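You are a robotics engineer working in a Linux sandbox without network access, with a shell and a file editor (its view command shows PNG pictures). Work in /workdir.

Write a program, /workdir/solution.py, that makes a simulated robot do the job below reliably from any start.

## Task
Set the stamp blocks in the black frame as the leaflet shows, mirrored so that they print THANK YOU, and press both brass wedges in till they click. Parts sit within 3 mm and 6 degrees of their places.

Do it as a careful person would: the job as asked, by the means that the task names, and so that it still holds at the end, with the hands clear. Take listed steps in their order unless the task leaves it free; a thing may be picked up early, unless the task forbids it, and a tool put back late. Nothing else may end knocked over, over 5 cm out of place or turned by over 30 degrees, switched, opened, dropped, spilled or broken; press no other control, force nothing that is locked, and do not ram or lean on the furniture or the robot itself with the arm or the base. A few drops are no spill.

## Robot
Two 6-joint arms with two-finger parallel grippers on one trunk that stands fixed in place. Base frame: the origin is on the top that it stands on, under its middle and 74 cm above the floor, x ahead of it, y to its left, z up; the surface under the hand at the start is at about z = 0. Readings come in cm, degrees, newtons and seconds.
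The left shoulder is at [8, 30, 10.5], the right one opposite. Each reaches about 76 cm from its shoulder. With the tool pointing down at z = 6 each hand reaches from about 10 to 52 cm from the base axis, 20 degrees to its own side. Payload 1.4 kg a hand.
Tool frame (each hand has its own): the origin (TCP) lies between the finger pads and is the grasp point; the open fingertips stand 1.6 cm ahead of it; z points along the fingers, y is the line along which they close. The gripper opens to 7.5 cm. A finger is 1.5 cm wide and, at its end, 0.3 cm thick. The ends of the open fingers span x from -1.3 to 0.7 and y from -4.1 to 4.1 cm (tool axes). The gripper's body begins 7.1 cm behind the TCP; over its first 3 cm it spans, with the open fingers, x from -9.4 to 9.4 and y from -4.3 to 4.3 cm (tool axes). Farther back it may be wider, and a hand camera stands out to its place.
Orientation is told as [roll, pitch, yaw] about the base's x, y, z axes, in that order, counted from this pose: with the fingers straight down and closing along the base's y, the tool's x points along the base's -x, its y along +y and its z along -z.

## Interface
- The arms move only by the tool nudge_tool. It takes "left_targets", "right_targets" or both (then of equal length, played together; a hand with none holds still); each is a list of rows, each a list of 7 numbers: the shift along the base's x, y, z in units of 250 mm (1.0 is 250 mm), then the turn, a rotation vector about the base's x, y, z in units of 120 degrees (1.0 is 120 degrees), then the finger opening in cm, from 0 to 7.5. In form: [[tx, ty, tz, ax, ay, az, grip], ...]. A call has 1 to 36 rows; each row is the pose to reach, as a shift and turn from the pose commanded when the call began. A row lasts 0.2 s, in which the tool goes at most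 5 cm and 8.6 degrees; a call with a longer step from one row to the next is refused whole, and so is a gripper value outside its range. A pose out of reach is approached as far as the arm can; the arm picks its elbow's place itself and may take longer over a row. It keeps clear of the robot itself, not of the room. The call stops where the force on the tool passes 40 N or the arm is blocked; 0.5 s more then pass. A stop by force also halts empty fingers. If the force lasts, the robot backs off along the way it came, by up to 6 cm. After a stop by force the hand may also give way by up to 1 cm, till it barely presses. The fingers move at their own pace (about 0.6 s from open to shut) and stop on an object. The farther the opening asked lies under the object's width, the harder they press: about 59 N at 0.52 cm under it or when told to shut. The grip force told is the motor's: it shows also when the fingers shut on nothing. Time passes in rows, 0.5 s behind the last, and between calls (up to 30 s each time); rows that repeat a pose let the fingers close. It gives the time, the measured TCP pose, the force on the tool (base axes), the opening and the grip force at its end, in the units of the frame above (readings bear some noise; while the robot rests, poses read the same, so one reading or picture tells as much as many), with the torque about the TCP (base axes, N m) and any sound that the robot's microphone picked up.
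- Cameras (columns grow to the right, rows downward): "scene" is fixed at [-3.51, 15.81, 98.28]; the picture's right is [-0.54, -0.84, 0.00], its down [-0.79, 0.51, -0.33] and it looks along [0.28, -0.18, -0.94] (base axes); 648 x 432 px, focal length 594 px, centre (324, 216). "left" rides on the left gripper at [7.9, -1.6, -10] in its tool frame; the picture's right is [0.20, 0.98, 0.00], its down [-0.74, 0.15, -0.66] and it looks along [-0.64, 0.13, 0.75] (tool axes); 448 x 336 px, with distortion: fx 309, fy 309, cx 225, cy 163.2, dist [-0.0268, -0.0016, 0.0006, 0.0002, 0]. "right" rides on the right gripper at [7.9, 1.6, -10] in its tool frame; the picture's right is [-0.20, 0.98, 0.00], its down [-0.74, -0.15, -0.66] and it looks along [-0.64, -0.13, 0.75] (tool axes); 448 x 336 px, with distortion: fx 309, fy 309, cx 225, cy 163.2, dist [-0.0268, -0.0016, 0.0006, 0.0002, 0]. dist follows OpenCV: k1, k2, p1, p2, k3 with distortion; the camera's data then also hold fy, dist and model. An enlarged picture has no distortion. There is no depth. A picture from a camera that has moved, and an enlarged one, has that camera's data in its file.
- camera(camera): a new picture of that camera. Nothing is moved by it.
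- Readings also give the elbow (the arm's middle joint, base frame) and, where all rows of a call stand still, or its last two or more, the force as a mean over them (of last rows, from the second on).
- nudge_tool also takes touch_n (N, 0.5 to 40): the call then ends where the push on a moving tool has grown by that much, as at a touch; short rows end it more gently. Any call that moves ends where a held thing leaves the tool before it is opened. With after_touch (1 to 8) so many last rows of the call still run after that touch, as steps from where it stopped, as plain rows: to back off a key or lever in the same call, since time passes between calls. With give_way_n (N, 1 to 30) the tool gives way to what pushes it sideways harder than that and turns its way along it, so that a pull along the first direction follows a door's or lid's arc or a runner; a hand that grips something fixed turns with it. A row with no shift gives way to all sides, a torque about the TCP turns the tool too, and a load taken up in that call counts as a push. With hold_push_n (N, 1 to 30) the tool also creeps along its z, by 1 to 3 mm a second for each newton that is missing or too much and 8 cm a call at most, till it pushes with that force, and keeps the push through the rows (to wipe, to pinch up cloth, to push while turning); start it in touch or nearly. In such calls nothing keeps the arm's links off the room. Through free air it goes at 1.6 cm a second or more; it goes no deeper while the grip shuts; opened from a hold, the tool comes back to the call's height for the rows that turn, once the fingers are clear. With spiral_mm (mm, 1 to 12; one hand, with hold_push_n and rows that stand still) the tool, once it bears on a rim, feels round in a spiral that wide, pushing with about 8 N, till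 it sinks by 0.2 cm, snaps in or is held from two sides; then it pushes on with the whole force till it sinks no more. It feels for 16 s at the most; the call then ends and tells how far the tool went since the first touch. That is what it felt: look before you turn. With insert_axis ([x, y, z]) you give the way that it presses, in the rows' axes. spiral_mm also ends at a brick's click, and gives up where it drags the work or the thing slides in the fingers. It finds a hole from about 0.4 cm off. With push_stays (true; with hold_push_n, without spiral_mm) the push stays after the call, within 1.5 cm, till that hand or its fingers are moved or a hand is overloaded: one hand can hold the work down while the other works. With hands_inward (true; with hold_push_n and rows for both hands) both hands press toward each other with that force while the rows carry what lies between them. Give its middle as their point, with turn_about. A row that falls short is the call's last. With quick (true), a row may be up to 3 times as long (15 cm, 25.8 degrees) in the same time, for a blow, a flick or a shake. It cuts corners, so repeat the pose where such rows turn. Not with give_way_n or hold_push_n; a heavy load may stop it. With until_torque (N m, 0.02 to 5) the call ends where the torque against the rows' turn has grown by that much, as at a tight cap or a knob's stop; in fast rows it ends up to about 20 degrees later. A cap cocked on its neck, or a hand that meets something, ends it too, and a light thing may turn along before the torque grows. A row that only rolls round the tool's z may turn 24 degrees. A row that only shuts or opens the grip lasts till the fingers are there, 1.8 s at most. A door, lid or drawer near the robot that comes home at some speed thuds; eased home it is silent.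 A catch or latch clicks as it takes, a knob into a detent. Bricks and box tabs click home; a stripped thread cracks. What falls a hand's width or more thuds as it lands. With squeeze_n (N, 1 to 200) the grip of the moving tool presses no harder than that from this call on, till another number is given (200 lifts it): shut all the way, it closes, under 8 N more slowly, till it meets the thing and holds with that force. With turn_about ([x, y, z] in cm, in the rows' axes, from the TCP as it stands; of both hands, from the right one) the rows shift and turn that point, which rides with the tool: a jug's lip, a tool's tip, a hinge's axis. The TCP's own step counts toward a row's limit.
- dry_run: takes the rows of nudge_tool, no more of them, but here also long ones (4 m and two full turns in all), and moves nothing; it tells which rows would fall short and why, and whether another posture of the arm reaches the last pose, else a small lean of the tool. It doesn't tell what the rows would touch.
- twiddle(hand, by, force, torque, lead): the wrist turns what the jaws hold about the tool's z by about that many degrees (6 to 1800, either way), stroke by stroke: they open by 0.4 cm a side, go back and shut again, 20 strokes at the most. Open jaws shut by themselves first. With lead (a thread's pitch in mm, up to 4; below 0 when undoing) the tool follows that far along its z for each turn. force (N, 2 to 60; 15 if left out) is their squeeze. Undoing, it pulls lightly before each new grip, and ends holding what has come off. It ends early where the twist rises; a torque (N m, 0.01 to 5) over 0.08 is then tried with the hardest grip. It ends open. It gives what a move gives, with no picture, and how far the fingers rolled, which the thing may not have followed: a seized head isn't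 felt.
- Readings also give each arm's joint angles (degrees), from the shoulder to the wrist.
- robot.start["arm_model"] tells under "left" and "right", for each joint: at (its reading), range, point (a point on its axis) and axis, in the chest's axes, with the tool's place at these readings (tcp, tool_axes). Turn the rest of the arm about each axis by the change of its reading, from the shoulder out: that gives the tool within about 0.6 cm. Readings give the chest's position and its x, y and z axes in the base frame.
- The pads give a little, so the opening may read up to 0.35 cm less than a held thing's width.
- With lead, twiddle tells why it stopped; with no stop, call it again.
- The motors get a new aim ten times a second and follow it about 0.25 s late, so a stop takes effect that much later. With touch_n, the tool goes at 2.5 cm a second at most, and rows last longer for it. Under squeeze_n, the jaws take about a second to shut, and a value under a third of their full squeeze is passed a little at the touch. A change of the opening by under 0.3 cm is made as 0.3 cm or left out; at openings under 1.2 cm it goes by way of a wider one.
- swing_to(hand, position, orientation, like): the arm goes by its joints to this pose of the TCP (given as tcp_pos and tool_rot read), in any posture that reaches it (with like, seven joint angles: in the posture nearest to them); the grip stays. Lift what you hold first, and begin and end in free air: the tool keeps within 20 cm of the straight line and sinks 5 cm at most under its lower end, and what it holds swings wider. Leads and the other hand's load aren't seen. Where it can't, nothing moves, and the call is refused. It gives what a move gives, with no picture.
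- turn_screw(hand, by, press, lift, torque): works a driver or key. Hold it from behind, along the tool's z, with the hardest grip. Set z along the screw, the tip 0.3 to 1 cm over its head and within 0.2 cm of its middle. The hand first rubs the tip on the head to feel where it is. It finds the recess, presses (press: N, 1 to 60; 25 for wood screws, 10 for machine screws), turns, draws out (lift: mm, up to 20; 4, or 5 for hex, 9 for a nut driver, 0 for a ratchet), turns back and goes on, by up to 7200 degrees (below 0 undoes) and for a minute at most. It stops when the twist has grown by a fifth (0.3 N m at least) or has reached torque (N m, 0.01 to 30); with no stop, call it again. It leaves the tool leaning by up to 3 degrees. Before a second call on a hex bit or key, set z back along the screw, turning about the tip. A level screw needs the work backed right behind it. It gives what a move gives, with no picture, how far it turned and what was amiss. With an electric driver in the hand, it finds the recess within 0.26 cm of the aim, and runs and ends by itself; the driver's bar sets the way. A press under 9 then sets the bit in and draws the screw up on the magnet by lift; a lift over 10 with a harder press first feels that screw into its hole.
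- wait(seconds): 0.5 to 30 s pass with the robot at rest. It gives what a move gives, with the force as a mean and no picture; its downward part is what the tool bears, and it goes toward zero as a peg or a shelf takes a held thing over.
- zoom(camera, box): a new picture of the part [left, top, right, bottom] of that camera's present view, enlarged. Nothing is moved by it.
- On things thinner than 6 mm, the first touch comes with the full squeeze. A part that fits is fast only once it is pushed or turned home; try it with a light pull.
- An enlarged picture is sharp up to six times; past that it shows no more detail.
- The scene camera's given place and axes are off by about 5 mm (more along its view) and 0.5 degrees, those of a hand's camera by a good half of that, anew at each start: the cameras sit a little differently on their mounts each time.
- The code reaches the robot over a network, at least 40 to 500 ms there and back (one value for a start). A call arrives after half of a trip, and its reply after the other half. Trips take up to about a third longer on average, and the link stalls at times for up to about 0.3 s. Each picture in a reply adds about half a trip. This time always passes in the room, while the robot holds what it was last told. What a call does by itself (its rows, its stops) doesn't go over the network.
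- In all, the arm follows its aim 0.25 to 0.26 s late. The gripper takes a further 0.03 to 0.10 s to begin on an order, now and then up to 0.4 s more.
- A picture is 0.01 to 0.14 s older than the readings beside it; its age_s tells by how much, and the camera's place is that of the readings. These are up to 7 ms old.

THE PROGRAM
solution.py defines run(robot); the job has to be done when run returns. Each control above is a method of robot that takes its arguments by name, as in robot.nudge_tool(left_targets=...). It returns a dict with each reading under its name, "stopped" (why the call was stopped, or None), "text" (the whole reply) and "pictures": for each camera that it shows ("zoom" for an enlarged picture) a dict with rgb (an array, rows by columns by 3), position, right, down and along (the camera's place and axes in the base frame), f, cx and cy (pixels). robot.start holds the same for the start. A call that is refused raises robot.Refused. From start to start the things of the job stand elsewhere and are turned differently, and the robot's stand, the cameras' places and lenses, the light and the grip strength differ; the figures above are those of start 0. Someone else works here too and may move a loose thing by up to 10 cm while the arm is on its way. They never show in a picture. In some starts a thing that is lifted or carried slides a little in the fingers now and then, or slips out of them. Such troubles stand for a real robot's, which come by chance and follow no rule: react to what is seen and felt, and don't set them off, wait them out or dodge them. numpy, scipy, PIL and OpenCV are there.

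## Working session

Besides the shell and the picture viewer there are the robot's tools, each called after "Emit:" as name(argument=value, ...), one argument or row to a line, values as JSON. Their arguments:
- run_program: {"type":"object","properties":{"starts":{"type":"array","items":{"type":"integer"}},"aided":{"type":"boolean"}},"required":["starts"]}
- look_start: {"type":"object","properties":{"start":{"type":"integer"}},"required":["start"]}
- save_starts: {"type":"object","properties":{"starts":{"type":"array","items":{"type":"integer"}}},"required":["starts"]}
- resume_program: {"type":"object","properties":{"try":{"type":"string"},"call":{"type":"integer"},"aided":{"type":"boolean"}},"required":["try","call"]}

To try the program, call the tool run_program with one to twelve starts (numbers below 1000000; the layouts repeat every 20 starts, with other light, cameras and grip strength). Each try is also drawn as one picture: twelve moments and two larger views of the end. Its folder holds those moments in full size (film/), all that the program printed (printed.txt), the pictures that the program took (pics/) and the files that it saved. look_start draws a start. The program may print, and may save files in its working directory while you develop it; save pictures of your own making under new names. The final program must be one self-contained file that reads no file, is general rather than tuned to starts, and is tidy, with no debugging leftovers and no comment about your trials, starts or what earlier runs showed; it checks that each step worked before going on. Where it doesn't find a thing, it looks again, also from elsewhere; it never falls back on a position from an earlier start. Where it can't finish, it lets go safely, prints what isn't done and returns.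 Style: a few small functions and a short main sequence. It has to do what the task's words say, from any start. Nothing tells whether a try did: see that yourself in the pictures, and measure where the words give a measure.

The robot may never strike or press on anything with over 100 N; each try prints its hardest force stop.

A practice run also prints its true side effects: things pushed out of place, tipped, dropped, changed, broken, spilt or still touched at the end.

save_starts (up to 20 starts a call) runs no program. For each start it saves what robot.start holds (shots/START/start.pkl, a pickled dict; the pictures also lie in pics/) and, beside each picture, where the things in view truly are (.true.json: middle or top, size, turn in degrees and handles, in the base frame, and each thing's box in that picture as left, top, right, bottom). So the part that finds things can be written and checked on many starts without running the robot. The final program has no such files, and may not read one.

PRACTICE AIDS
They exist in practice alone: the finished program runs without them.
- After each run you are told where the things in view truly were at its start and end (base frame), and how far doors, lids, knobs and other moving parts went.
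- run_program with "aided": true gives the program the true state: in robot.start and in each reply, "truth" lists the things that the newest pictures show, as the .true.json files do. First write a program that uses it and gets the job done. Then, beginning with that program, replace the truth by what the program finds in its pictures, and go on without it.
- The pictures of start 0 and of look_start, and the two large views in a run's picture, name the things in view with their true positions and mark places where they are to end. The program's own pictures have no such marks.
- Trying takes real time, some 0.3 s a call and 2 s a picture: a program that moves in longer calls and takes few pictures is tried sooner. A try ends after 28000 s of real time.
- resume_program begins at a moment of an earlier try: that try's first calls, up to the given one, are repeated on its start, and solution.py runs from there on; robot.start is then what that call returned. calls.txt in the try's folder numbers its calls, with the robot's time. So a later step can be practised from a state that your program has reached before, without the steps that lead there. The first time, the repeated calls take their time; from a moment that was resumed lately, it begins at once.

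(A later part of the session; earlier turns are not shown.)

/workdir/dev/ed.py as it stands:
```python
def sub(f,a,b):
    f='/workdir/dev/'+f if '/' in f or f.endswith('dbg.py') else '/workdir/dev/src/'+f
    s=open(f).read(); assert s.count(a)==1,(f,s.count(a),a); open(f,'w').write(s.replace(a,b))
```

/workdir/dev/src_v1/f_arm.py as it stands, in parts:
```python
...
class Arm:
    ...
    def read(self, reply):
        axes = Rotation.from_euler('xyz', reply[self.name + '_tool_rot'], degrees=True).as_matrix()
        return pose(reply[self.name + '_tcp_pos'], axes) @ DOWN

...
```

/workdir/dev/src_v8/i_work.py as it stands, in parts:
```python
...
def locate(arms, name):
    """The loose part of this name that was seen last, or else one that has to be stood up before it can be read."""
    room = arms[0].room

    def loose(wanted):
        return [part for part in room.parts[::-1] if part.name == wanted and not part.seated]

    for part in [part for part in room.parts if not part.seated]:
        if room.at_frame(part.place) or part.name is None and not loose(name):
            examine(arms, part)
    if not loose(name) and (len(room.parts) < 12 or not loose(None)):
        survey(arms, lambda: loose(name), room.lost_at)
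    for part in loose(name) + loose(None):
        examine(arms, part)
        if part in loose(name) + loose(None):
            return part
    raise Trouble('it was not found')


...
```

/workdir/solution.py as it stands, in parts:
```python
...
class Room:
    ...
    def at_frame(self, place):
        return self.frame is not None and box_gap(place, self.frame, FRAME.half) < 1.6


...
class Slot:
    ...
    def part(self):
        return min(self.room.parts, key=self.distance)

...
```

```bash
cd /workdir/dev; python3 - <<'E'
from ed import sub
sub('i_work.py','''    """The loose part of this name that was seen last, or else one that has to be stood up before it can be read."""
    room = arms[0].room

    def loose(wanted):
        return [part for part in room.parts[::-1] if part.name == wanted and not part.seated]
''','''    """A loose part of this name, or else one that has to be stood up before it can be read.

    One that is in the way at the frame comes first, then the one that was seen last.
    """
    room = arms[0].room

    def loose(wanted):
        parts = [part for part in room.parts[::-1] if part.name == wanted and not part.seated]
        return sorted(parts, key=lambda part: not room.at_frame(part.place))
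''')
E
cd /workdir; python3 dev/build.py final; python3 -m py_compile solution.py && echo ok; awk 'length>120' solution.py | wc -l; wc solution.py; grep -n "print\|open(\|pickle\|truth\|dbg\|start [0-9]" solution.py; cp -r dev/src dev/src_v9; cat dev/src/b_kin.py dev/src/c_view.py
```

```text
ok
0
 1674 10790 83150 solution.py
118:    """A Kalman filter for what parts an arm's readings from the truth.
523:STROKES = {  # as they print, in tenths of a millimetre
552:    """How much better each sign explains a face (x and y as the sign prints) than bare wood does.
717:        printed = sample(np.float32(plain), around).sum() > .65 * sample(view.free, around).sum() and not fallen
718:        if (norm(place - view.eye) > 40 or printed or not room.on_table(place)
1617:            print(f'{slot.name}: {trouble}')
1673:        print(f'Not done: {", ".join(slot.name for slot in slots)} ({trouble})')
# ---------------------------------------------------------------- the arms' build

DOWN = turn(Y, 180)
SHOULDER = np.array([2.0, 0, 10.5])
UPPER_ARM, FOREARM, FOREARM_BEND, WRIST = 26.4, 25.22, 13.76, 7.4
TCP = np.array([4.39, 0, 16.63])
LOWEST = np.array([-140, -88, 22, -88, -88, -118])
HIGHEST = np.array([140, 118, 175, 88, 88, 118])


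def forward(joints):
    """Tool pose and the poses of the six joints, seen from the arm's foot."""
    swing, shoulder, elbow, wrist, roll, spin = np.moveaxis(joints, -1, 0)
    links = [turn(Z, swing)]
    for offset, axis, angle in ((SHOULDER, Y, shoulder), (UPPER_ARM * Z, Y, elbow - FOREARM_BEND),
                                (FOREARM * Z, Y, wrist + FOREARM_BEND - 180), (-WRIST * Z, X, roll), (0 * Z, Z, spin)):
        links.append(links[-1] @ pose(offset) @ turn(axis, angle))
    return links[-1] @ DOWN @ pose(TCP), np.stack(links, -3)


def backward(tool):
    """Joint angles for tool poses seen from the arm's foot; not a number where it is too far."""
    centre = tool[..., :3, 3] - tool[..., :3, :3] @ TCP
    swing = np.degrees(np.arctan2(centre[..., 1], centre[..., 0]))
    axes = turn(Z, -swing) @ tool @ DOWN
    pitch = np.arctan2(axes[..., 0, 2], axes[..., 2, 2])
    out = norm(centre[..., :2], axis=-1) + WRIST * np.sin(pitch) - SHOULDER[0]
    up = centre[..., 2] + WRIST * np.cos(pitch) - SHOULDER[2]
    cosine = (out ** 2 + up ** 2 - UPPER_ARM ** 2 - FOREARM ** 2) / (2 * UPPER_ARM * FOREARM)
    bend = np.arccos(np.where(np.abs(cosine) < 1, cosine, np.nan))
    shoulder = np.arctan2(out, up) - np.arctan2(FOREARM * np.sin(bend), UPPER_ARM + FOREARM * np.cos(bend))
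    shoulder, elbow = np.degrees(shoulder), np.degrees(bend) + FOREARM_BEND
    roll = np.degrees(np.arcsin(np.clip(-axes[..., 1, 2], -1, 1)))
    spin = np.degrees(np.arctan2(axes[..., 1, 0], axes[..., 1, 1]))
    return np.stack([swing, shoulder, elbow, np.degrees(pitch) + 180 - shoulder - elbow, roll, spin], -1)


def joint_room(joints):
    """Degrees left to the nearest end of a joint's range."""
    return np.nan_to_num(np.minimum(joints - LOWEST, HIGHEST - joints).min(-1), nan=-90)


def torques(joints, point, force):
    """What a force at a point of the tool does to each joint, in N cm."""
    tool, links = forward(joints)
    axes = (links[..., :3, :3] @ np.array([Z, Y, Y, Y, X, Z])[..., None])[..., 0]
    return (np.cross(axes, carried(tool, point[None]) - links[..., :3, 3]) * force[..., None, :]).sum(-1)


class Calibration:
    """A Kalman filter for what parts an arm's readings from the truth.

    Its state has six numbers each for: the foot's pose, the camera's mount, and per joint the
    offset, the sag under the hand's weight, the play taken up by that weight, the play taken up
    by the last move, and a rest that is forgotten as the joint moves on.
    """
    MEAN = np.array([[0, 0, -.3, 0, -.8, 0], [0] * 6, [0] * 6, [0, .012, .006, .03, .035, 0],
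                     [0, 0, 0, .05, .07, .04], [-.1, -.02, 0, 0, -.04, -.03], [0] * 6])
    SPREAD = np.array([[1.5, 1.5, .4, .5, .5, 1], [.25] * 6, [.8, .5, .6, 2.5, 2.5, 3.5], [0, .008, .008, .01, .012, 0],
                       [0, 0, 0, .06, .06, .1], [.05, .04, .04, .04, .05, .08], [.07, .05, .07, .1, .1, .15]])

    def __init__(self, foot, mount):
        self.foot, self.mount = foot, mount
        self.state = self.MEAN.copy()
        self.covariance = np.diag(self.SPREAD.ravel() ** 2)
        self.joints, self.heading = np.zeros(6), np.zeros(6)

    def heading_for(self, joints):
        return np.clip(self.heading + (joints - self.joints) / .4, -1, 1)

    def moved(self, joints):
        keep = np.ones((7, 6))
        keep[6] = np.exp(-np.abs(joints - self.joints) / 25 - norm(joints - self.joints) / 100)
        self.state *= keep
        self.covariance = self.covariance * np.outer(keep, keep) + np.diag(((1 - keep ** 2) * self.SPREAD ** 2).ravel())
        self.joints, self.heading = joints, self.heading_for(joints)

    def errors(self, joints, state):
        lever = torques(joints, np.array([-3.8, 0, -11]), -Z)
        terms = np.stack(np.broadcast_arrays(1.0, lever, np.tanh(lever / .2), self.heading_for(joints), 1.0), -2)
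        return (state[..., 2:, :] * terms).sum(-2)

    def tool(self, joints, state=None):
        """Where the tool truly is at these joint readings."""
        state = self.state if state is None else state
        return stepped(self.foot, state[..., 0, :]) @ forward(joints + self.errors(joints, state))[0]

    def camera(self, joints, state=None):
        state = self.state if state is None else state
        return self.tool(joints, state) @ stepped(self.mount, state[..., 1, :])

    def angles_for(self, tool):
        """The true joint angles at which the tool has these poses."""
        return backward(inv(stepped(self.foot, self.state[0])) @ tool)

    def readings(self, angles):
        return angles - self.errors(np.nan_to_num(angles - self.state[2]), self.state)

    def slopes(self, state):
        camera = self.camera(self.joints, state)
        nudged = self.camera(self.joints, state + 1e-4 * np.eye(42).reshape(42, 7, 6))
        return camera, between(camera, nudged).T / 1e-4

    def doubt(self):
        """Covariance of the camera's pose."""
        slopes = self.slopes(self.state)[1]
        return slopes @ self.covariance @ slopes.T

    def learn(self, seen, noise):
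        """Takes in a measured camera pose, unless it is too far from the expected one."""
        state = self.state
        for _ in range(3):
            camera, slopes = self.slopes(state)
            surprise = between(camera, seen) + slopes @ (state - self.state).ravel()
            weights = inv(slopes @ self.covariance @ slopes.T + noise)
            gain = self.covariance @ slopes.T @ weights
            state = self.state + (gain @ surprise).reshape(7, 6)
        if surprise @ weights @ surprise > 80:
            return False
        self.state, self.covariance = state, self.covariance - gain @ slopes @ self.covariance
        return True


# ---------------------------------------------------------------- pictures

MAT = np.array([24, 12, .6])
GRID = np.array([22, 10])


class View:
    """A picture, with its camera's pose and lens, and what in it is hidden by the fingers."""

    def __init__(self, picture):
        self.rgb = picture['rgb']
        self.focal, self.centre = picture['f'], np.array([picture['cx'], picture['cy']])
        axes = np.stack([picture[name] for name in ('right', 'down', 'along')], 1)
        self.pose = pose(picture['position'], Rotation.from_matrix(axes).as_matrix())
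        self.size = np.array(self.rgb.shape[1::-1])
        self.free = np.ones(self.rgb.shape[:2], np.uint8)
        self.shade = np.log(self.rgb.astype(np.float32) + 10)
        self.tones = self.shade @ np.float32([[.4, .7, .7], [.4, 0, -.7], [.2, -.7, 0]])
        self.grey = cv2.GaussianBlur(self.tones[..., 0], (0, 0), 1)
        self.warmth = cv2.GaussianBlur(self.shade[..., 0] - self.shade[..., 2], (0, 0), 1.2)
        self.on_mat = cv2.erode((self.warmth < -.22).astype(np.float32), np.ones((5, 5)))

    @property
    def eye(self):
        return self.pose[:3, 3]

    def pixels(self, points):
        local = (points - self.eye) @ self.pose[:3, :3]
        return local[..., :2] / np.maximum(local[..., 2:], .1) * self.focal + self.centre

    def rays(self, pixels):
        return np.concatenate([(pixels - self.centre) / self.focal, np.ones(pixels.shape[:-1] + (1,))], -1)

    def ground(self, pixels, height):
        rays = self.rays(pixels) @ self.pose[:3, :3].T
        return self.eye + rays * (height - self.eye[2]) / np.minimum(rays[..., 2:], -1e-3)

    def shows(self, points):
        return sample(self.free, self.pixels(points)) > 0

    def colours(self):
        """Masks of the mat's blue, of wood and brass, and of what has no colour."""
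        mat, warm = self.warmth < -.22, self.warmth > .29
        return [mask & (self.free > 0) for mask in (mat, warm, ~mat & ~warm)]


def sample(image, pixels):
    """The image's values at these pixels; zero outside."""
    flat = np.clip(pixels, -9, 9999).reshape(-1, 2).astype(np.float32)
    padded = np.concatenate([flat, np.zeros((-len(flat) % 512 + 512, 2), np.float32)]).reshape(-1, 512, 2)
    values = cv2.remap(image, padded, None, cv2.INTER_LINEAR)
    return values.reshape((-1,) + image.shape[2:])[:len(flat)].reshape(pixels.shape[:-1] + image.shape[2:])


def find_pattern(votes, pattern, middle, reach, turns):
    """The level pose near middle at which a pattern of (x, y, half x, half y, weight) gathers most votes."""
    step, best = .25, (-np.inf, None)
    xs, ys = (np.arange(-side, side + .01, step) for side in reach)
    for angle in turns:
        frame = middle @ turn(Z, angle)
        points = carried(frame, lattice(xs, ys, [0]))
        above = votes(points).reshape(len(xs), len(ys)).astype(np.float32)
        score = sum(weight * ndimage.shift(cv2.boxFilter(above, -1, (int(2 * hy / step) | 1, int(2 * hx / step) | 1),
                                                         normalize=False, borderType=cv2.BORDER_CONSTANT),
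                                           (-x / step, -y / step), order=0) for x, y, hx, hy, weight in pattern)
        if score.max() > best[0]:
            best = score.max(), pose(points[score.argmax()], frame[:3, :3])
    return best[1]


def find_mat(view):
    """The pose of the mat's upper face, with x along its long side, to the robot's right."""
    blue, warm, _ = view.colours()
    image = blue.astype(np.float32) - warm
    pattern = [(0, 0, *MAT[:2], 2), (0, 0, *MAT[:2] + 2, -1)]
    found = pose([28, 0, MAT[2]]) @ turn(Z, -90)
    for reach, turns in (((50, 32), np.arange(-40, 41, 4)), ((30, 18), np.arange(-3, 3.1, .5))):
        found = find_pattern(lambda points: sample(image, view.pixels(points)), pattern, found, reach, turns)
    return found


def grid_marks(view):
    """Rays to points on the mat's light lines, the planes through those lines, and their strength."""
    grey, inside = view.shade[..., :2].mean(-1), view.on_mat * view.free > 0
    gx, gy, gxx, gxy, gyy = (ndimage.gaussian_filter(grey, 1.1, order=order, truncate=5)
                             for order in ((0, 1), (1, 0), (0, 2), (1, 1), (2, 0)))
    ridge = np.maximum(-gxx - gyy, 0) * inside
    angle = np.arctan2(*(cv2.GaussianBlur(term * ridge, (0, 0), 1.5) for term in (-2 * gxy, gyy - gxx))) / 2
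    nx, ny = np.cos(angle), np.sin(angle)
    strength = -(gxx * nx * nx + 2 * gxy * nx * ny + gyy * ny * ny)
    offset = (gx * nx + gy * ny) / np.maximum(strength, 1e-6)
    on = inside & (strength > .006) & (np.abs(offset) < .55) & (np.abs(gxx + gyy + strength) < .3 * strength)
    rays = view.rays(np.argwhere(on)[:, ::-1] + np.c_[nx[on], ny[on]] * offset[on][:, None])
    return rays, unit(np.cross(rays, np.c_[-ny[on], nx[on], 0 * nx[on]])), strength[on]


def square_up(camera, planes, weights):
    """Turns the camera till the lines run along the mat's axes; tells which axis each line crosses."""
    start = camera
    for scale in (.15, .1, .06, .05, .05, .05):
        normals = planes @ camera[:3, :3].T
        runs = np.abs(normals[:, :2]).argmin(1)
        errors, slopes = (normals * np.eye(3)[runs]).sum(1), np.cross(normals, np.eye(3)[runs])
        trust, hold = weights / (1 + (errors / scale) ** 2) ** 2, .01 * weights.sum()
        step = np.linalg.solve(slopes.T * trust @ slopes + hold * np.eye(3),
                               -slopes.T @ (trust * errors) - hold * np.radians(between(start, camera)[3:]))
        camera = stepped(camera, np.r_[0, 0, 0, np.degrees(step)])
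    return camera, np.eye(3)[1 - runs], np.abs(errors) < .15


def fit_grid(camera, rays, across, weights):
    """Moves the camera till the marks lie on whole centimetres, from a good patch outward."""
    flat = rays @ camera[:3, :3].T
    flat = flat / -flat[:, 2:]
    apart = norm(flat - flat[::len(flat) // 40, None], axis=2) * camera[2, 3]
    apart = apart[((apart < 3) * weights @ across[:, :2]).min(1).argmax()]
    heights = camera[2, 3] + np.arange(-3, 3, .1)
    waves = np.exp(2j * np.pi * heights[:, None] * (flat * across).sum(1) - (apart / 3) ** 2) * weights @ across[:, :2]
    best = np.abs(waves).sum(1).argmax()
    shift = (.5 - np.angle(waves[best]) / 2 / np.pi - camera[:2, 3]) % 1 - .5
    camera = pose([*camera[:2, 3] + shift, heights[best]], camera[:3, :3])
    for scale, reach in zip((.25, .15, .15, .15, .15, .15, .15, .12, .1, .07, .05, .04, .04),
                            (3, 3, 4, 5.5, 7, 9, 12, 16, 25, 99, 99, 99, 99)):
        ways = rays @ camera[:3, :3].T
        depths = camera[2, 3] / -ways[:, 2]
        marks = camera[:3, 3] + ways * depths[:, None]
        errors = ((marks * across).sum(1) + .5) % 1 - .5
        pulls = across - Z * (ways * across).sum(1, keepdims=True) / ways[:, 2:]
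        slopes = np.c_[pulls, np.radians(np.cross(marks - camera[:3, 3], pulls))]
        trust = weights * (apart < reach) / (depths * norm(pulls, axis=1) * (1 + (errors / scale) ** 2)) ** 2
        firmness = slopes.T * trust @ slopes + 5e-6 * (trust.sum() + 1e-9) * np.eye(6)
        camera = stepped(camera, -np.linalg.solve(firmness, slopes.T @ (trust * errors)))
    good = np.abs(errors) < .06
    return camera, marks, good, inv(firmness) * trust.sum() * .0025 ** 2


def locate_camera(view, mat, doubt):
    """The camera's pose and its covariance by the mat's grid, or None where that isn't clear."""
    expected = inv(mat) @ view.pose
    rays, planes, strength = grid_marks(view)
    steep = (unit(rays) @ view.pose[2, :3]).clip(None, 0) ** 2 * view.focal / expected[2, 3] > 6
    if steep.sum() < 300:
        return None
    rays, strength = rays[steep], strength[steep]
    camera, across, straight = square_up(expected, planes[steep], strength.clip(0, .04))
    if straight.sum() < 250:
        return None
    rays, across, strength = rays[straight], across[straight], strength[straight]
    camera, marks, good, spread = fit_grid(camera, rays, across, strength.clip(0, .04))
    if good.mean() < .7:
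        return None

    # Which line is which follows from the bold fifth lines, the mat's rim and the expected pose.
    marks, across = marks[good], across[good]
    boldness = np.log(strength[good] * norm(marks - camera[:3, 3], axis=1))
    blue, warm = ((view.rays(np.argwhere(mask[::5, ::5])[:, ::-1] * 5.0) @ camera[:3, :3].T)
                  for mask in view.colours()[:2])
    blue, warm = (camera[:2, 3] + (ways[:, :2] * camera[2, 3] / -ways[:, 2:])[ways[:, 2] < -.4]
                  for ways in (blue, warm))
    shifts = lattice(np.arange(-5, 6), np.arange(-5, 6))[:, None]
    bold = np.round(((marks[:, :2] + shifts + GRID) * across[:, :2]).sum(-1)) % 5 == 0
    strays = ((np.abs(blue + shifts) > MAT[:2] + .2).any(-1).sum(1)
              + (np.abs(warm + shifts) < MAT[:2] - .2).all(-1).sum(1) / 3
              + (np.abs(marks[:, :2] + shifts) > GRID + .2).any(-1).sum(1) / 3)
    cameras = mat @ pose(shifts[:, 0] @ np.eye(3)[:2]) @ camera
    off = between(view.pose, cameras)[:, :2]
    score = (150 * (bold * (boldness - boldness.mean())).mean(1) - strays / 8
             - 5 * np.log(1 + (off @ inv(doubt[:2, :2] + .02 * np.eye(2)) * off).sum(1) / 8))
    if np.diff(np.sort(score)[-2:])[0] < 4:
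        return None
    axes = np.kron(np.eye(2), mat[:3, :3])
    return cameras[score.argmax()], axes @ spread @ axes.T + np.diag([.015] * 3 + [.05] * 3) ** 2
```

Emit:
run_program(
  starts=[300,301,302,303,304,305,306,307,308,309,310,311],
  aided=false,
)

```text
start 300: the program ran to its end; ended at 927 s after 456 calls; force stops 0; side effects: none; picture: runs/027_start300/film.png
truly, at the start (base frame, cm): letter block middle [36.7, -5.6, 1.9], turned -54.0 degrees; letter block middle [34.1, 2.4, 1.9], turned -87.0 degrees; letter block middle [43.3, -20.1, 1.3], turned 151.0 degrees; letter block middle [18.1, -0.9, 1.9], turned 25.0 degrees; letter block middle [21.8, 18.0, 1.9], turned -170.0 degrees; flower block middle [27.5, -24.1, 1.9], turned 175.0 degrees; letter block middle [33.0, 9.8, 1.9], turned 106.0 degrees; letter block middle [34.0, -23.9, 1.9], turned -107.0 degrees; letter block middle [18.5, 4.7, 1.9], turned 103.0 degrees; heart block middle [12.7, -16.4, 0.8], turned -3.0 degrees; brass wedge middle [18.1, 13.7, 1.3], turned 66.0 degrees; brass wedge middle [28.5, 22.5, 1.3], turned 24.0 degrees; leaflet middle [55.8, 7.2, 13.3], turned -97.0 degrees; craft mat middle [27.5, -1.0, 0.3], turned -90.0 degrees; stamp frame middle [26.0, -1.0, 1.7], turned -90.0 degrees
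truly, at the end (base frame, cm): letter block middle [28.1, 3.0, 2.9], turned -90.0 degrees; letter block middle [28.1, 1.4, 2.9], turned -90.0 degrees; letter block middle [28.1, -0.2, 2.9], turned -90.0 degrees; letter block middle [28.1, -1.8, 2.9], turned -90.0 degrees; letter block middle [28.1, -3.4, 2.9], turned -90.0 degrees; flower block middle [23.8, 3.0, 2.9], turned -90.0 degrees; letter block middle [23.8, 1.4, 2.9], turned -90.0 degrees; letter block middle [23.8, -0.2, 2.9], turned -90.0 degrees; letter block middle [23.8, -1.8, 2.9], turned -90.0 degrees; heart block middle [23.7, -3.4, 2.9], turned -90.0 degrees; brass wedge middle [28.1, -5.0, 2.8], turned -90.0 degrees; brass wedge middle [23.8, -5.0, 2.8], turned -90.0 degrees; stamp frame middle [25.9, -1.0, 1.7], turned -90.0 degrees; craft mat middle [27.5, -1.0, 0.3], turned -90.0 degrees; leaflet middle [55.8, 7.2, 13.3], turned -97.0 degrees

start 301: the program ran to its end; ended at 830 s after 448 calls; force stops 0; side effects: none; picture: runs/027_start301/film.png
truly, at the start (base frame, cm): letter block middle [39.6, 6.2, 1.9], turned 109.0 degrees; letter block middle [39.7, -19.7, 1.9], turned 135.0 degrees; letter block middle [46.0, 15.8, 1.3], turned 139.0 degrees; letter block middle [26.3, 20.5, 1.9], turned -53.0 degrees; letter block middle [31.8, 21.9, 1.9], turned 94.0 degrees; flower block middle [22.5, 14.0, 1.9], turned 8.0 degrees; letter block middle [42.0, -4.8, 1.9], turned 131.0 degrees; letter block middle [40.1, -24.3, 1.9], turned 131.0 degrees; letter block middle [31.6, 8.5, 1.9], turned 92.0 degrees; heart block middle [34.3, -20.6, 1.9], turned 125.0 degrees; brass wedge middle [45.4, 22.5, 1.0], turned -13.0 degrees; brass wedge middle [29.2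, 14.9, 1.3], turned 54.0 degrees; stamp frame middle [31.0, -1.0, 1.7], turned -90.0 degrees; craft mat middle [32.5, -1.0, 0.3], turned -90.0 degrees; leaflet middle [61.4, -5.1, 13.3], turned -99.0 degrees
truly, at the end (base frame, cm): letter block middle [33.1, 3.0, 2.9], turned -90.0 degrees; letter block middle [33.2, 1.4, 2.9], turned -90.0 degrees; letter block middle [33.1, -0.2, 2.9], turned -90.0 degrees; letter block middle [33.1, -1.8, 2.9], turned -90.0 degrees; letter block middle [33.1, -3.4, 2.9], turned -90.0 degrees; flower block middle [28.8, 3.0, 2.9], turned -90.0 degrees; letter block middle [28.9, 1.4, 2.9], turned -90.0 degrees; letter block middle [28.8, -0.2, 2.9], turned -90.0 degrees; letter block middle [28.8, -1.8, 2.9], turned -90.0 degrees; heart block middle [28.8, -3.4, 2.9], turned -90.0 degrees; brass wedge middle [33.1, -5.0, 2.8], turned -91.0 degrees; brass wedge middle [28.8, -5.0, 2.8], turned -91.0 degrees; stamp frame middle [31.0, -1.0, 1.7], turned -90.0 degrees; craft mat middle [32.5, -1.0, 0.3], turned -90.0 degrees
K: the part is not where it was

start 302: the program ran to its end; ended at 1109 s after 546 calls; force stops 0; side effects: none; picture: runs/027_start302/film.png
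truly, at the start (base frame, cm): letter block middle [34.8, 3.8, 1.9], turned 37.0 degrees; letter block middle [42.9, 20.1, 1.3], turned 135.0 degrees; letter block middle [43.2, 10.7, 1.3], turned -52.0 degrees; letter block middle [13.2, 24.6, 0.8], turned 157.0 degrees; letter block middle [24.8, 16.9, 1.9], turned -23.0 degrees; flower block middle [16.1, -13.1, 1.9], turned -89.0 degrees; letter block middle [29.6, 24.6, 1.9], turned 93.0 degrees; letter block middle [32.7, -22.6, 1.0], turned -3.0 degrees; letter block middle [24.0, -9.1, 1.9], turned 175.0 degrees; heart block middle [27.5, -21.7, 1.0], turned 29.0 degrees; brass wedge middle [14.6, 28.4, 0.9], turned 157.0 degrees; brass wedge middle [38.8, 28.6, 1.0], turned 90.0 degrees; leaflet middle [57.9, 8.4, 13.3], turned -84.0 degrees; craft mat middle [27.5, 4.0, 0.3], turned -90.0 degrees; stamp frame middle [26.0, 4.0, 1.7], turned -90.0 degrees
truly, at the end (base frame, cm): letter block middle [28.1, 8.0, 2.9], turned -90.0 degrees; letter block middle [28.1, 6.4, 2.9], turned -90.0 degrees; letter block middle [28.1, 4.8, 2.9], turned -90.0 degrees; letter block middle [28.1, 3.2, 2.9], turned -90.0 degrees; letter block middle [28.1, 1.6, 2.9], turned -90.0 degrees; flower block middle [23.8, 8.0, 2.9], turned -90.0 degrees; letter block middle [23.8, 6.4, 2.9], turned -90.0 degrees; letter block middle [23.8, 4.8, 2.9], turned -90.0 degrees; letter block middle [23.8, 3.2, 2.9], turned -90.0 degrees; heart block middle [23.8, 1.6, 2.9], turned -91.0 degrees; brass wedge middle [23.8, 0.0, 2.8], turned -91.0 degrees; brass wedge middle [28.1, 0.0, 2.8], turned -91.0 degrees; stamp frame middle [26.0, 4.0, 1.7], turned -90.0 degrees; craft mat middle [27.5, 4.0, 0.3], turned -90.0 degrees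; leaflet middle [57.9, 8.4, 13.3], turned -84.0 degrees
K: the part is not where it was

start 303: the program ran to its end; ended at 857 s after 455 calls; force stops 0; side effects: none; picture: runs/027_start303/film.png
truly, at the start (base frame, cm): letter block middle [37.2, 8.7, 1.9], turned -63.0 degrees; letter block middle [35.0, -1.0, 1.9], turned 116.0 degrees; letter block middle [38.5, 23.9, 1.9], turned -89.0 degrees; letter block middle [18.0, -6.0, 1.9], turned 35.0 degrees; flower block middle [25.9, -13.7, 1.9], turned 106.0 degrees; letter block middle [32.9, -7.7, 1.9], turned -47.0 degrees; letter block middle [23.8, -4.8, 1.9], turned 10.0 degrees; letter block middle [25.4, -19.7, 1.9], turned 16.0 degrees; heart block middle [22.2, -12.8, 1.9], turned 97.0 degrees; brass wedge middle [16.9, 15.9, 1.3], turned 99.0 degrees; brass wedge middle [20.2, 12.5, 1.3], turned -88.0 degrees; leaflet middle [58.4, 8.3, 13.3], turned -79.0 degrees; craft mat middle [27.5, 4.0, 0.3], turned -90.0 degrees; stamp frame middle [26.0, 4.0, 1.7], turned -90.0 degrees
truly, at the end (base frame, cm): letter block middle [28.1, 8.0, 2.9], turned -90.0 degrees; letter block middle [28.1, 6.4, 2.9], turned -90.0 degrees; letter block middle [28.1, 4.8, 2.9], turned -90.0 degrees; letter block middle [28.1, 3.2, 2.9], turned -90.0 degrees; letter block middle [28.1, 1.6, 2.9], turned -90.0 degrees; flower block middle [23.8, 8.0, 2.9], turned 90.0 degrees; letter block middle [23.8, 6.4, 2.9], turned -90.0 degrees; letter block middle [23.8, 4.8, 2.9], turned -90.0 degrees; letter block middle [23.8, 3.2, 2.9], turned -90.0 degrees; heart block middle [23.8, 1.6, 2.9], turned -90.0 degrees; brass wedge middle [23.8, 0.0, 2.8], turned -90.0 degrees; brass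 wedge middle [28.1, 0.0, 2.8], turned -90.0 degrees; stamp frame middle [25.9, 4.1, 1.7], turned -90.0 degrees; craft mat middle [27.5, 4.0, 0.3], turned -90.0 degrees; leaflet middle [58.4, 8.3, 13.3], turned -79.0 degrees

start 304: the program ran to its end; ended at 1350 s after 604 calls; force stops 0; side effects: none; picture: runs/027_start304/film.png
truly, at the start (base frame, cm): letter block middle [41.2, -13.1, 1.9], turned 42.0 degrees; letter block middle [47.2, -13.0, 1.0], turned 80.0 degrees; letter block middle [42.5, 8.7, 1.9], turned 45.0 degrees; letter block middle [27.1, 10.9, 1.9], turned 62.0 degrees; letter block middle [23.4, -2.5, 1.9], turned -93.0 degrees; flower block middle [25.9, 4.1, 1.9], turned -41.0 degrees; letter block middle [47.9, 4.0, 1.3], turned -53.0 degrees; letter block middle [26.4, -20.5, 1.9], turned -141.0 degrees; letter block middle [40.2, -32.2, 1.0], turned 168.0 degrees; heart block middle [32.9, 4.9, 1.9], turned -153.0 degrees; brass wedge middle [21.9, 8.3, 1.3], turned -13.0 degrees; brass wedge middle [39.4, 19.2, 0.9], turned 30.0 degrees; stamp frame middle [31.0, -6.0, 1.7], turned -90.0 degrees; craft mat middle [32.5, -6.0, 0.3], turned -90.0 degrees; leaflet middle [63.7, -1.9, 13.3], turned -88.0 degrees
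truly, at the end (base frame, cm): letter block middle [33.1, -2.0, 2.9], turned -90.0 degrees; letter block middle [33.1, -3.6, 2.9], turned -90.0 degrees; letter block middle [33.1, -5.2, 2.9], turned -90.0 degrees; letter block middle [33.1, -6.8, 2.9], turned -90.0 degrees; letter block middle [33.1, -8.4, 2.9], turned -90.0 degrees; flower block middle [28.8, -2.0, 2.9], turned -90.0 degrees; letter block middle [28.8, -3.6, 2.9], turned -90.0 degrees; letter block middle [28.8, -5.2, 2.9], turned -90.0 degrees; letter block middle [28.8, -6.8, 2.9], turned -90.0 degrees; heart block middle [28.8, -8.4, 2.9], turned -90.0 degrees; brass wedge middle [28.8, -10.0, 2.8], turned -90.0 degrees; brass wedge middle [33.1, -10.0, 2.8], turned -90.0 degrees; stamp frame middle [31.0, -5.9, 1.7], turned -90.0 degrees; craft mat middle [32.5, -6.0, 0.3], turned -90.0 degrees

start 305: the program ran to its end; ended at 1013 s after 501 calls; force stops 0; side effects: none; picture: runs/027_start305/film.png
truly, at the start (base frame, cm): letter block middle [41.6, -18.6, 1.3], turned 87.0 degrees; letter block middle [38.6, -4.2, 1.9], turned 6.0 degrees; letter block middle [35.5, 1.9, 1.9], turned 166.0 degrees; letter block middle [18.8, -8.8, 1.9], turned -99.0 degrees; flower block middle [15.6, 10.9, 1.9], turned 103.0 degrees; letter block middle [34.3, -2.0, 1.9], turned 129.0 degrees; letter block middle [28.2, 10.5, 1.9], turned 130.0 degrees; letter block middle [26.4, -24.4, 1.9], turned 110.0 degrees; heart block middle [38.2, -28.8, 1.9], turned 77.0 degrees; brass wedge middle [16.3, 5.5, 1.3], turned -144.0 degrees; brass wedge middle [26.0, 18.5, 1.1], turned 112.0 degrees; leaflet middle [56.6, -6.0, 13.3], turned -94.0 degrees; craft mat middle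 [27.5, -6.0, 0.3], turned -90.0 degrees; stamp frame middle [26.0, -6.0, 1.7], turned -90.0 degrees
truly, at the end (base frame, cm): letter block middle [28.1, -2.0, 2.9], turned -90.0 degrees; letter block middle [28.1, -3.6, 2.9], turned -90.0 degrees; letter block middle [28.1, -5.2, 2.9], turned -90.0 degrees; letter block middle [28.1, -6.8, 2.9], turned -90.0 degrees; letter block middle [28.1, -8.4, 2.9], turned -90.0 degrees; flower block middle [23.8, -2.0, 2.9], turned 90.0 degrees; letter block middle [23.8, -3.6, 2.9], turned -90.0 degrees; letter block middle [23.8, -5.2, 2.9], turned -90.0 degrees; letter block middle [23.8, -6.8, 2.9], turned -90.0 degrees; heart block middle [23.8, -8.4, 2.9], turned -90.0 degrees; brass wedge middle [28.1, -10.0, 2.8], turned -91.0 degrees; brass wedge middle [23.8, -10.0, 2.8], turned -90.0 degrees; stamp frame middle [26.0, -6.0, 1.7], turned -90.0 degrees; craft mat middle [27.5, -6.0, 0.3], turned -90.0 degrees
O: something holds the hand up

start 306: the program ran to its end; ended at 1172 s after 524 calls; force stops 0; side effects: none; picture: runs/027_start306/film.png
truly, at the start (base frame, cm): letter block middle [37.4, -12.0, 1.3], turned -106.0 degrees; letter block middle [30.3, -2.6, 1.9], turned -24.0 degrees; letter block middle [20.3, 18.4, 1.9], turned 122.0 degrees; flower block middle [7.9, -18.2, 1.0], turned 97.0 degrees; letter block middle [27.0, 7.8, 1.9], turned -102.0 degrees; letter block middle [16.7, -10.0, 1.9], turned -51.0 degrees; letter block middle [21.5, -24.1, 1.9], turned 169.0 degrees; heart block middle [31.9, -26.6, 0.8], turned 135.0 degrees; brass wedge middle [11.4, 20.1, 1.3], turned -142.0 degrees; brass wedge middle [15.0, 11.7, 1.3], turned -45.0 degrees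; leaflet middle [52.8, -2.9, 13.3], turned -98.0 degrees; craft mat middle [22.5, -1.0, 0.3], turned -90.0 degrees; stamp frame middle [21.0, -1.0, 1.7], turned -90.0 degrees
truly, at the end (base frame, cm): letter block middle [23.2, 3.0, 2.9], turned -90.0 degrees; letter block middle [23.2, 1.4, 2.9], turned -90.0 degrees; letter block middle [23.2, -0.2, 2.9], turned -90.0 degrees; letter block middle [23.1, -1.8, 2.9], turned -90.0 degrees; letter block middle [23.1, -3.4, 2.9], turned -90.0 degrees; flower block middle [18.8, 3.0, 2.9], turned 90.0 degrees; letter block middle [18.8, 1.4, 2.9], turned -90.0 degrees; letter block middle [18.8, -0.2, 2.9], turned -90.0 degrees; letter block middle [18.8, -1.8, 2.9], turned -90.0 degrees; heart block middle [18.8, -3.4, 2.9], turned -90.0 degrees; brass wedge middle [23.1, -5.0, 2.8], turned -91.0 degrees; brass wedge middle [18.8, -5.0, 2.8], turned -90.0 degrees; stamp frame middle [21.0, -0.9, 1.7], turned -90.0 degrees; craft mat middle [22.5, -1.0, 0.3], turned -90.0 degrees

start 307: the program ran to its end; ended at 809 s after 448 calls; force stops 0; side effects: none; picture: runs/027_start307/film.png
truly, at the start (base frame, cm): letter block middle [46.9, -18.5, 1.3], turned 177.0 degrees; letter block middle [41.4, -15.2, 1.9], turned -136.0 degrees; letter block middle [42.9, 6.6, 1.9], turned 43.0 degrees; letter block middle [20.9, 18.5, 1.9], turned 156.0 degrees; letter block middle [32.8, 21.8, 1.9], turned -125.0 degrees; flower block middle [29.8, 14.3, 1.9], turned 69.0 degrees; letter block middle [40.1, 14.4, 1.9], turned -81.0 degrees; letter block middle [39.7, -26.3, 1.5], turned 10.0 degrees; letter block middle [27.1, 9.6, 1.9], turned 87.0 degrees; heart block middle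 [31.5, -9.7, 1.9], turned 2.0 degrees; brass wedge middle [44.5, 21.4, 1.3], turned -1.0 degrees; brass wedge middle [24.9, 21.3, 1.3], turned -145.0 degrees; leaflet middle [60.1, -7.8, 13.3], turned -87.0 degrees; stamp frame middle [31.0, -1.0, 1.7], turned -90.0 degrees; craft mat middle [32.5, -1.0, 0.3], turned -90.0 degrees
truly, at the end (base frame, cm): letter block middle [33.1, 3.0, 2.9], turned -90.0 degrees; letter block middle [33.1, 1.4, 2.9], turned -90.0 degrees; letter block middle [33.1, -0.2, 2.9], turned -90.0 degrees; letter block middle [33.1, -1.8, 2.9], turned -90.0 degrees; letter block middle [33.1, -3.4, 2.9], turned -90.0 degrees; flower block middle [28.8, 3.0, 2.9], turned -90.0 degrees; letter block middle [28.8, 1.4, 2.9], turned -90.0 degrees; letter block middle [28.8, -0.2, 2.9], turned -90.0 degrees; letter block middle [28.9, -1.8, 2.9], turned -90.0 degrees; heart block middle [28.8, -3.4, 2.9], turned -90.0 degrees; brass wedge middle [33.1, -5.0, 2.8], turned -91.0 degrees; brass wedge middle [28.8, -5.0, 2.8], turned -90.0 degrees; stamp frame middle [31.0, -1.0, 1.7], turned -90.0 degrees; craft mat middle [32.5, -1.0, 0.3], turned -90.0 degrees

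start 308: the program ran to its end; ended at 743 s after 400 calls; force stops 0; side effects: none; picture: runs/027_start308/film.png
truly, at the start (base frame, cm): letter block middle [34.1, -9.0, 1.9], turned -162.0 degrees; letter block middle [36.8, -16.3, 1.9], turned 163.0 degrees; letter block middle [37.5, -20.0, 1.9], turned 86.0 degrees; letter block middle [29.1, 14.1, 1.9], turned -17.0 degrees; letter block middle [23.1, 14.2, 1.9], turned -87.0 degrees; flower block middle [25.2, -10.6, 1.9], turned -27.0 degrees; letter block middle [36.0, 14.6, 1.9], turned 62.0 degrees; letter block middle [18.6, -6.8, 1.9], turned -44.0 degrees; letter block middle [31.6, -26.6, 0.8], turned 141.0 degrees; heart block middle [27.1, 9.0, 1.9], turned -61.0 degrees; brass wedge middle [27.1, 20.9, 1.3], turned -155.0 degrees; brass wedge middle [14.6, 10.5, 1.0], turned 180.0 degrees; leaflet middle [55.6, -10.7, 13.3], turned -78.0 degrees; craft mat middle [27.5, -1.0, 0.3], turned -90.0 degrees; stamp frame middle [26.0, -1.0, 1.7], turned -90.0 degrees
truly, at the end (base frame, cm): letter block middle [28.1, 3.0, 2.9], turned -90.0 degrees; letter block middle [28.1, 1.4, 2.9], turned -90.0 degrees; letter block middle [28.1, -0.2, 2.9], turned -90.0 degrees; letter block middle [28.1, -1.8, 2.9], turned -90.0 degrees; letter block middle [28.1, -3.4, 2.9], turned -90.0 degrees; flower block middle [23.8, 3.0, 2.9], turned -90.0 degrees; letter block middle [23.8, 1.4, 2.9], turned -90.0 degrees; letter block middle [23.8, -0.2, 2.9], turned -90.0 degrees; letter block middle [23.8, -1.8, 2.9], turned -90.0 degrees; heart block middle [23.8, -3.4, 2.9], turned -90.0 degrees; brass wedge middle [28.1, -5.0, 2.8], turned -90.0 degrees; brass wedge middle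 [23.8, -5.0, 2.8], turned -91.0 degrees; stamp frame middle [26.0, -0.9, 1.7], turned -90.0 degrees; craft mat middle [27.5, -1.0, 0.3], turned -90.0 degrees; leaflet middle [55.6, -10.7, 13.3], turned -78.0 degrees

start 309: the program ran to its end; ended at 1024 s after 504 calls; force stops 0; side effects: none; picture: runs/027_start309/film.png
truly, at the start (base frame, cm): letter block middle [45.4, 22.3, 1.3], turned -3.0 degrees; letter block middle [38.7, -0.3, 1.9], turned -179.0 degrees; letter block middle [46.1, -4.5, 1.0], turned 111.0 degrees; letter block middle [25.3, 13.3, 1.9], turned 171.0 degrees; letter block middle [21.3, 25.2, 1.9], turned 76.0 degrees; flower block middle [36.7, -18.8, 1.9], turned -52.0 degrees; letter block middle [41.8, 3.7, 1.9], turned -57.0 degrees; letter block middle [30.2, 16.5, 1.9], turned 62.0 degrees; letter block middle [26.3, -11.1, 1.9], turned -30.0 degrees; heart block middle [32.7, -17.8, 1.9], turned -153.0 degrees; brass wedge middle [23.4, 2.6, 1.3], turned 109.0 degrees; brass wedge middle [26.7, 29.4, 0.8], turned 74.0 degrees; stamp frame middle [31.0, 4.0, 1.7], turned -90.0 degrees; craft mat middle [32.5, 4.0, 0.3], turned -90.0 degrees; leaflet middle [61.5, -2.8, 13.3], turned -99.0 degrees
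truly, at the end (base frame, cm): letter block middle [33.1, 8.0, 2.9], turned -90.0 degrees; letter block middle [33.1, 6.4, 2.9], turned -90.0 degrees; letter block middle [33.1, 4.8, 2.9], turned -90.0 degrees; letter block middle [33.1, 3.2, 2.9], turned -90.0 degrees; letter block middle [33.1, 1.6, 2.9], turned -90.0 degrees; flower block middle [28.8, 8.0, 2.9], turned 90.0 degrees; letter block middle [28.8, 6.4, 2.9], turned -90.0 degrees; letter block middle [28.8, 4.8, 2.9], turned -90.0 degrees; letter block middle [28.8, 3.2, 2.9], turned -90.0 degrees; heart block middle [28.8, 1.6, 2.9], turned -90.0 degrees; brass wedge middle [33.1, 0.0, 2.8], turned -90.0 degrees; brass wedge middle [28.8, 0.0, 2.8], turned -90.0 degrees; stamp frame middle [31.0, 4.0, 1.7], turned -90.0 degrees; craft mat middle [32.5, 4.0, 0.3], turned -90.0 degrees
wedge: the part is not where it was

start 310: the program ran to its end; ended at 933 s after 483 calls; force stops 0; side effects: none; picture: runs/027_start310/film.png
truly, at the start (base frame, cm): letter block middle [41.4, 9.8, 1.3], turned -45.0 degrees; letter block middle [37.6, -19.5, 1.9], turned 94.0 degrees; letter block middle [38.3, -9.2, 1.9], turned 6.0 degrees; letter block middle [23.8, 9.9, 1.9], turned -19.0 degrees; letter block middle [23.4, 18.9, 1.9], turned 116.0 degrees; flower block middle [13.7, -18.2, 0.8], turned 130.0 degrees; letter block middle [35.3, -0.1, 1.9], turned 179.0 degrees; letter block middle [34.7, -23.2, 1.9], turned 26.0 degrees; letter block middle [25.7, -27.8, 0.8], turned 83.0 degrees; heart block middle [18.8, -3.3, 1.9], turned 9.0 degrees; brass wedge middle [14.9, 22.3, 1.1], turned -151.0 degrees; brass wedge middle [28.2, 11.6, 1.3], turned -33.0 degrees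; leaflet middle [55.3, -2.4, 13.3], turned -93.0 degrees; craft mat middle [27.5, -1.0, 0.3], turned -90.0 degrees; stamp frame middle [26.0, -1.0, 1.7], turned -90.0 degrees
truly, at the end (base frame, cm): letter block middle [28.2, 3.0, 2.9], turned -90.0 degrees; letter block middle [28.1, 1.4, 2.9], turned -90.0 degrees; letter block middle [28.1, -0.2, 2.9], turned -90.0 degrees; letter block middle [28.1, -1.8, 2.9], turned -90.0 degrees; letter block middle [28.1, -3.4, 2.9], turned -90.0 degrees; flower block middle [23.8, 3.0, 2.9], turned -90.0 degrees; letter block middle [23.8, 1.4, 2.9], turned -90.0 degrees; letter block middle [23.8, -0.2, 2.9], turned -90.0 degrees; letter block middle [23.8, -1.8, 2.9], turned -90.0 degrees; heart block middle [23.8, -3.4, 2.9], turned -90.0 degrees; brass wedge middle [28.1, -5.0, 2.8], turned -91.0 degrees; brass wedge middle [23.8, -5.0, 2.8], turned -89.0 degrees; stamp frame middle [26.0, -0.9, 1.7], turned -90.0 degrees; craft mat middle [27.5, -1.0, 0.3], turned -90.0 degrees

start 311: the program ran to its end; ended at 961 s after 490 calls; force stops 0; side effects: none; picture: runs/027_start311/film.png
truly, at the start (base frame, cm): letter block middle [31.1, -27.8, 1.9], turned -116.0 degrees; letter block middle [34.0, -14.7, 1.9], turned 87.0 degrees; letter block middle [33.2, -22.0, 1.9], turned 125.0 degrees; letter block middle [18.5, -3.5, 1.9], turned -157.0 degrees; letter block middle [13.6, 11.0, 0.8], turned -108.0 degrees; flower block middle [22.1, -20.5, 1.9], turned 93.0 degrees; letter block middle [38.6, -12.2, 1.9], turned 142.0 degrees; letter block middle [13.5, -23.9, 1.0], turned 70.0 degrees; letter block middle [16.8, -29.3, 1.9], turned 110.0 degrees; heart block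 middle [27.3, -26.7, 1.9], turned -1.0 degrees; brass wedge middle [23.4, -27.1, 1.3], turned 160.0 degrees; brass wedge middle [35.1, 13.4, 1.1], turned 90.0 degrees; craft mat middle [27.5, -11.0, 0.3], turned -90.0 degrees; stamp frame middle [26.0, -11.0, 1.7], turned -90.0 degrees; leaflet middle [56.7, -1.4, 13.3], turned -74.0 degrees
truly, at the end (base frame, cm): letter block middle [28.1, -7.0, 2.9], turned -90.0 degrees; letter block middle [28.2, -8.6, 2.9], turned -90.0 degrees; letter block middle [28.1, -10.2, 2.9], turned -90.0 degrees; letter block middle [28.1, -11.8, 2.9], turned -90.0 degrees; letter block middle [28.1, -13.4, 2.9], turned -90.0 degrees; flower block middle [23.8, -7.0, 2.9], turned 90.0 degrees; letter block middle [23.8, -8.6, 2.9], turned -90.0 degrees; letter block middle [23.8, -10.2, 2.9], turned -90.0 degrees; letter block middle [23.8, -11.8, 2.9], turned -90.0 degrees; heart block middle [23.8, -13.4, 2.9], turned -90.0 degrees; brass wedge middle [28.1, -15.0, 2.8], turned -90.0 degrees; brass wedge middle [23.8, -15.0, 2.8], turned -88.0 degrees; stamp frame middle [26.0, -10.9, 1.7], turned -90.0 degrees; craft mat middle [27.5, -11.0, 0.3], turned -90.0 degrees
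```

```bash
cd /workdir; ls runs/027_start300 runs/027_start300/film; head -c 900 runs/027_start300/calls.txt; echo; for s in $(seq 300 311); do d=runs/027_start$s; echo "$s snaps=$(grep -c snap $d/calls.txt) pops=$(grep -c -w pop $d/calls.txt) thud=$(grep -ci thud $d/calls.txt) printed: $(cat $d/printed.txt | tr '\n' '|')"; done
```

```text
runs/027_start300:
calls.txt
film
film.png
pics
printed.txt
solution.py

runs/027_start300/film:
00_0s.png
01_31s.png
02_65s.png
03_103s.png
04_162s.png
05_227s.png
06_294s.png
07_414s.png
08_571s.png
09_705s.png
10_827s.png
11_927s.png
1 2.6 s nudge_tool
2 5.1 s nudge_tool
3 5.3 s camera
4 7.8 s nudge_tool
5 8.0 s zoom
6 8.6 s zoom
7 8.9 s zoom
8 9.4 s zoom
9 13.3 s nudge_tool
10 13.5 s zoom
11 14.1 s zoom
12 14.5 s zoom
13 14.9 s zoom
14 18.3 s nudge_tool
15 18.5 s zoom
16 19.1 s zoom
17 19.6 s zoom
18 20.3 s zoom
19 25.4 s nudge_tool
20 25.6 s zoom
21 26.1 s zoom
22 26.9 s zoom
23 30.4 s nudge_tool
24 30.6 s zoom
25 31.1 s zoom
26 31.6 s zoom
27 35.4 s nudge_tool
28 35.6 s zoom
29 36.2 s zoom
30 36.7 s zoom
31 43.3 s nudge_tool
32 43.4 s zoom
33 47.6 s nudge_tool
34 47.8 s zoom
35 48.3 s zoom
36 53.7 s nudge_tool
37 53.8 s zoom
38 54.5 s zoom
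39 58.5 s nudge_tool
40 58.7 s zoom
41 59.0 s zoom
42 59.8 s zoom
43 64.5 s nudge_tool
44 64.7 s zoom
45 71.3 s nudge_tool
46 77.8 s nudge_tool
47 78.0 s zoom
48 83.2 s nudge_tool
49 83.4 s zoom
50 83.9 s zoom
51 87.4 s nudge_tool
52 87.6 s zoom
53 87.9 s zoom
54 91.3 s nudge_to
300 snaps=0 pops=0 thud=0 printed: 
301 snaps=0 pops=0 thud=0 printed: K: the part is not where it was|
302 snaps=0 pops=0 thud=0 printed: K: the part is not where it was|
303 snaps=0 pops=0 thud=0 printed: 
304 snaps=0 pops=0 thud=0 printed: 
305 snaps=0 pops=0 thud=0 printed: O: something holds the hand up|
306 snaps=0 pops=0 thud=0 printed: 
307 snaps=0 pops=0 thud=0 printed: 
308 snaps=0 pops=0 thud=0 printed: 
309 snaps=0 pops=0 thud=0 printed: wedge: the part is not where it was|
310 snaps=0 pops=0 thud=0 printed: 
311 snaps=0 pops=0 thud=0 printed: 
```

View /workdir/runs/027_start311/film.png

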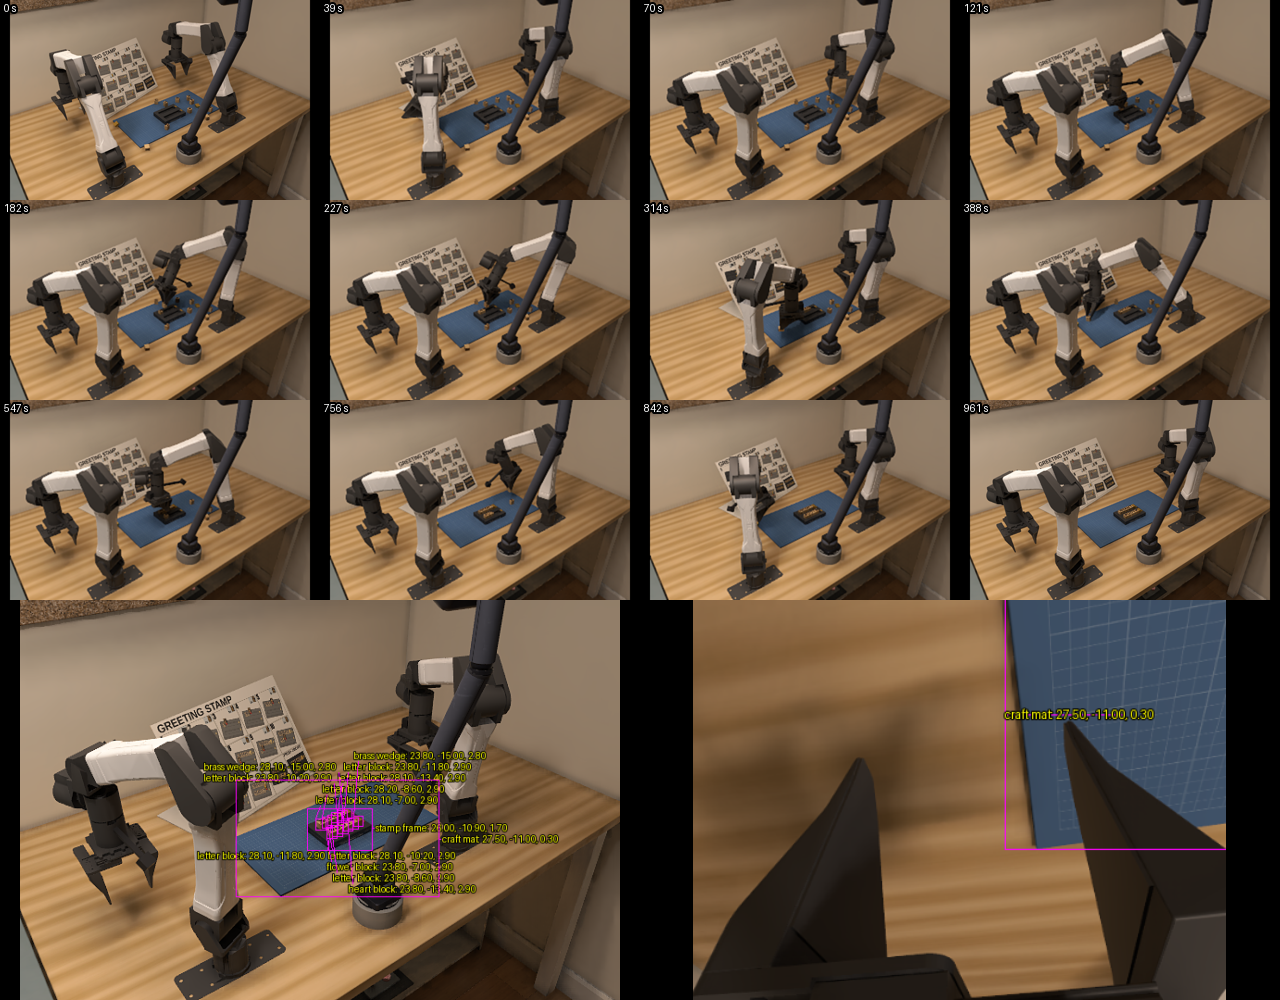

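```bash
cd /workdir; ls runs/027_start300/pics | tail -8; ls runs/027_start300/pics | wc -l; cat dev/mont.py; for s in $(seq 300 311); do cmp solution.py runs/027_start$s/solution.py && echo -n "same "; done
```

```text
491_zoom.json
491_zoom.png
492_zoom.json
492_zoom.png
499_zoom.json
499_zoom.png
501_zoom.json
501_zoom.png
314
import sys
from PIL import Image
def mont(files, cols, out, scale=1.0):
    ims=[Image.open(f).convert('RGB') for f in files]
    ims=[i.resize((int(i.width*scale),int(i.height*scale)),Image.LANCZOS) for i in ims]
    w=max(i.width for i in ims); h=max(i.height for i in ims)
    W=Image.new('RGB',(w*cols,h*((len(ims)+cols-1)//cols)))
    for k,im in enumerate(ims): W.paste(im,((k%cols)*w,(k//cols)*h))
    W.save(out)
if __name__=='__main__':
    mont(sys.argv[3:],int(sys.argv[1]),'/workdir/pics/m.png',float(sys.argv[2]))
same same same same same same same same same same same same 
```

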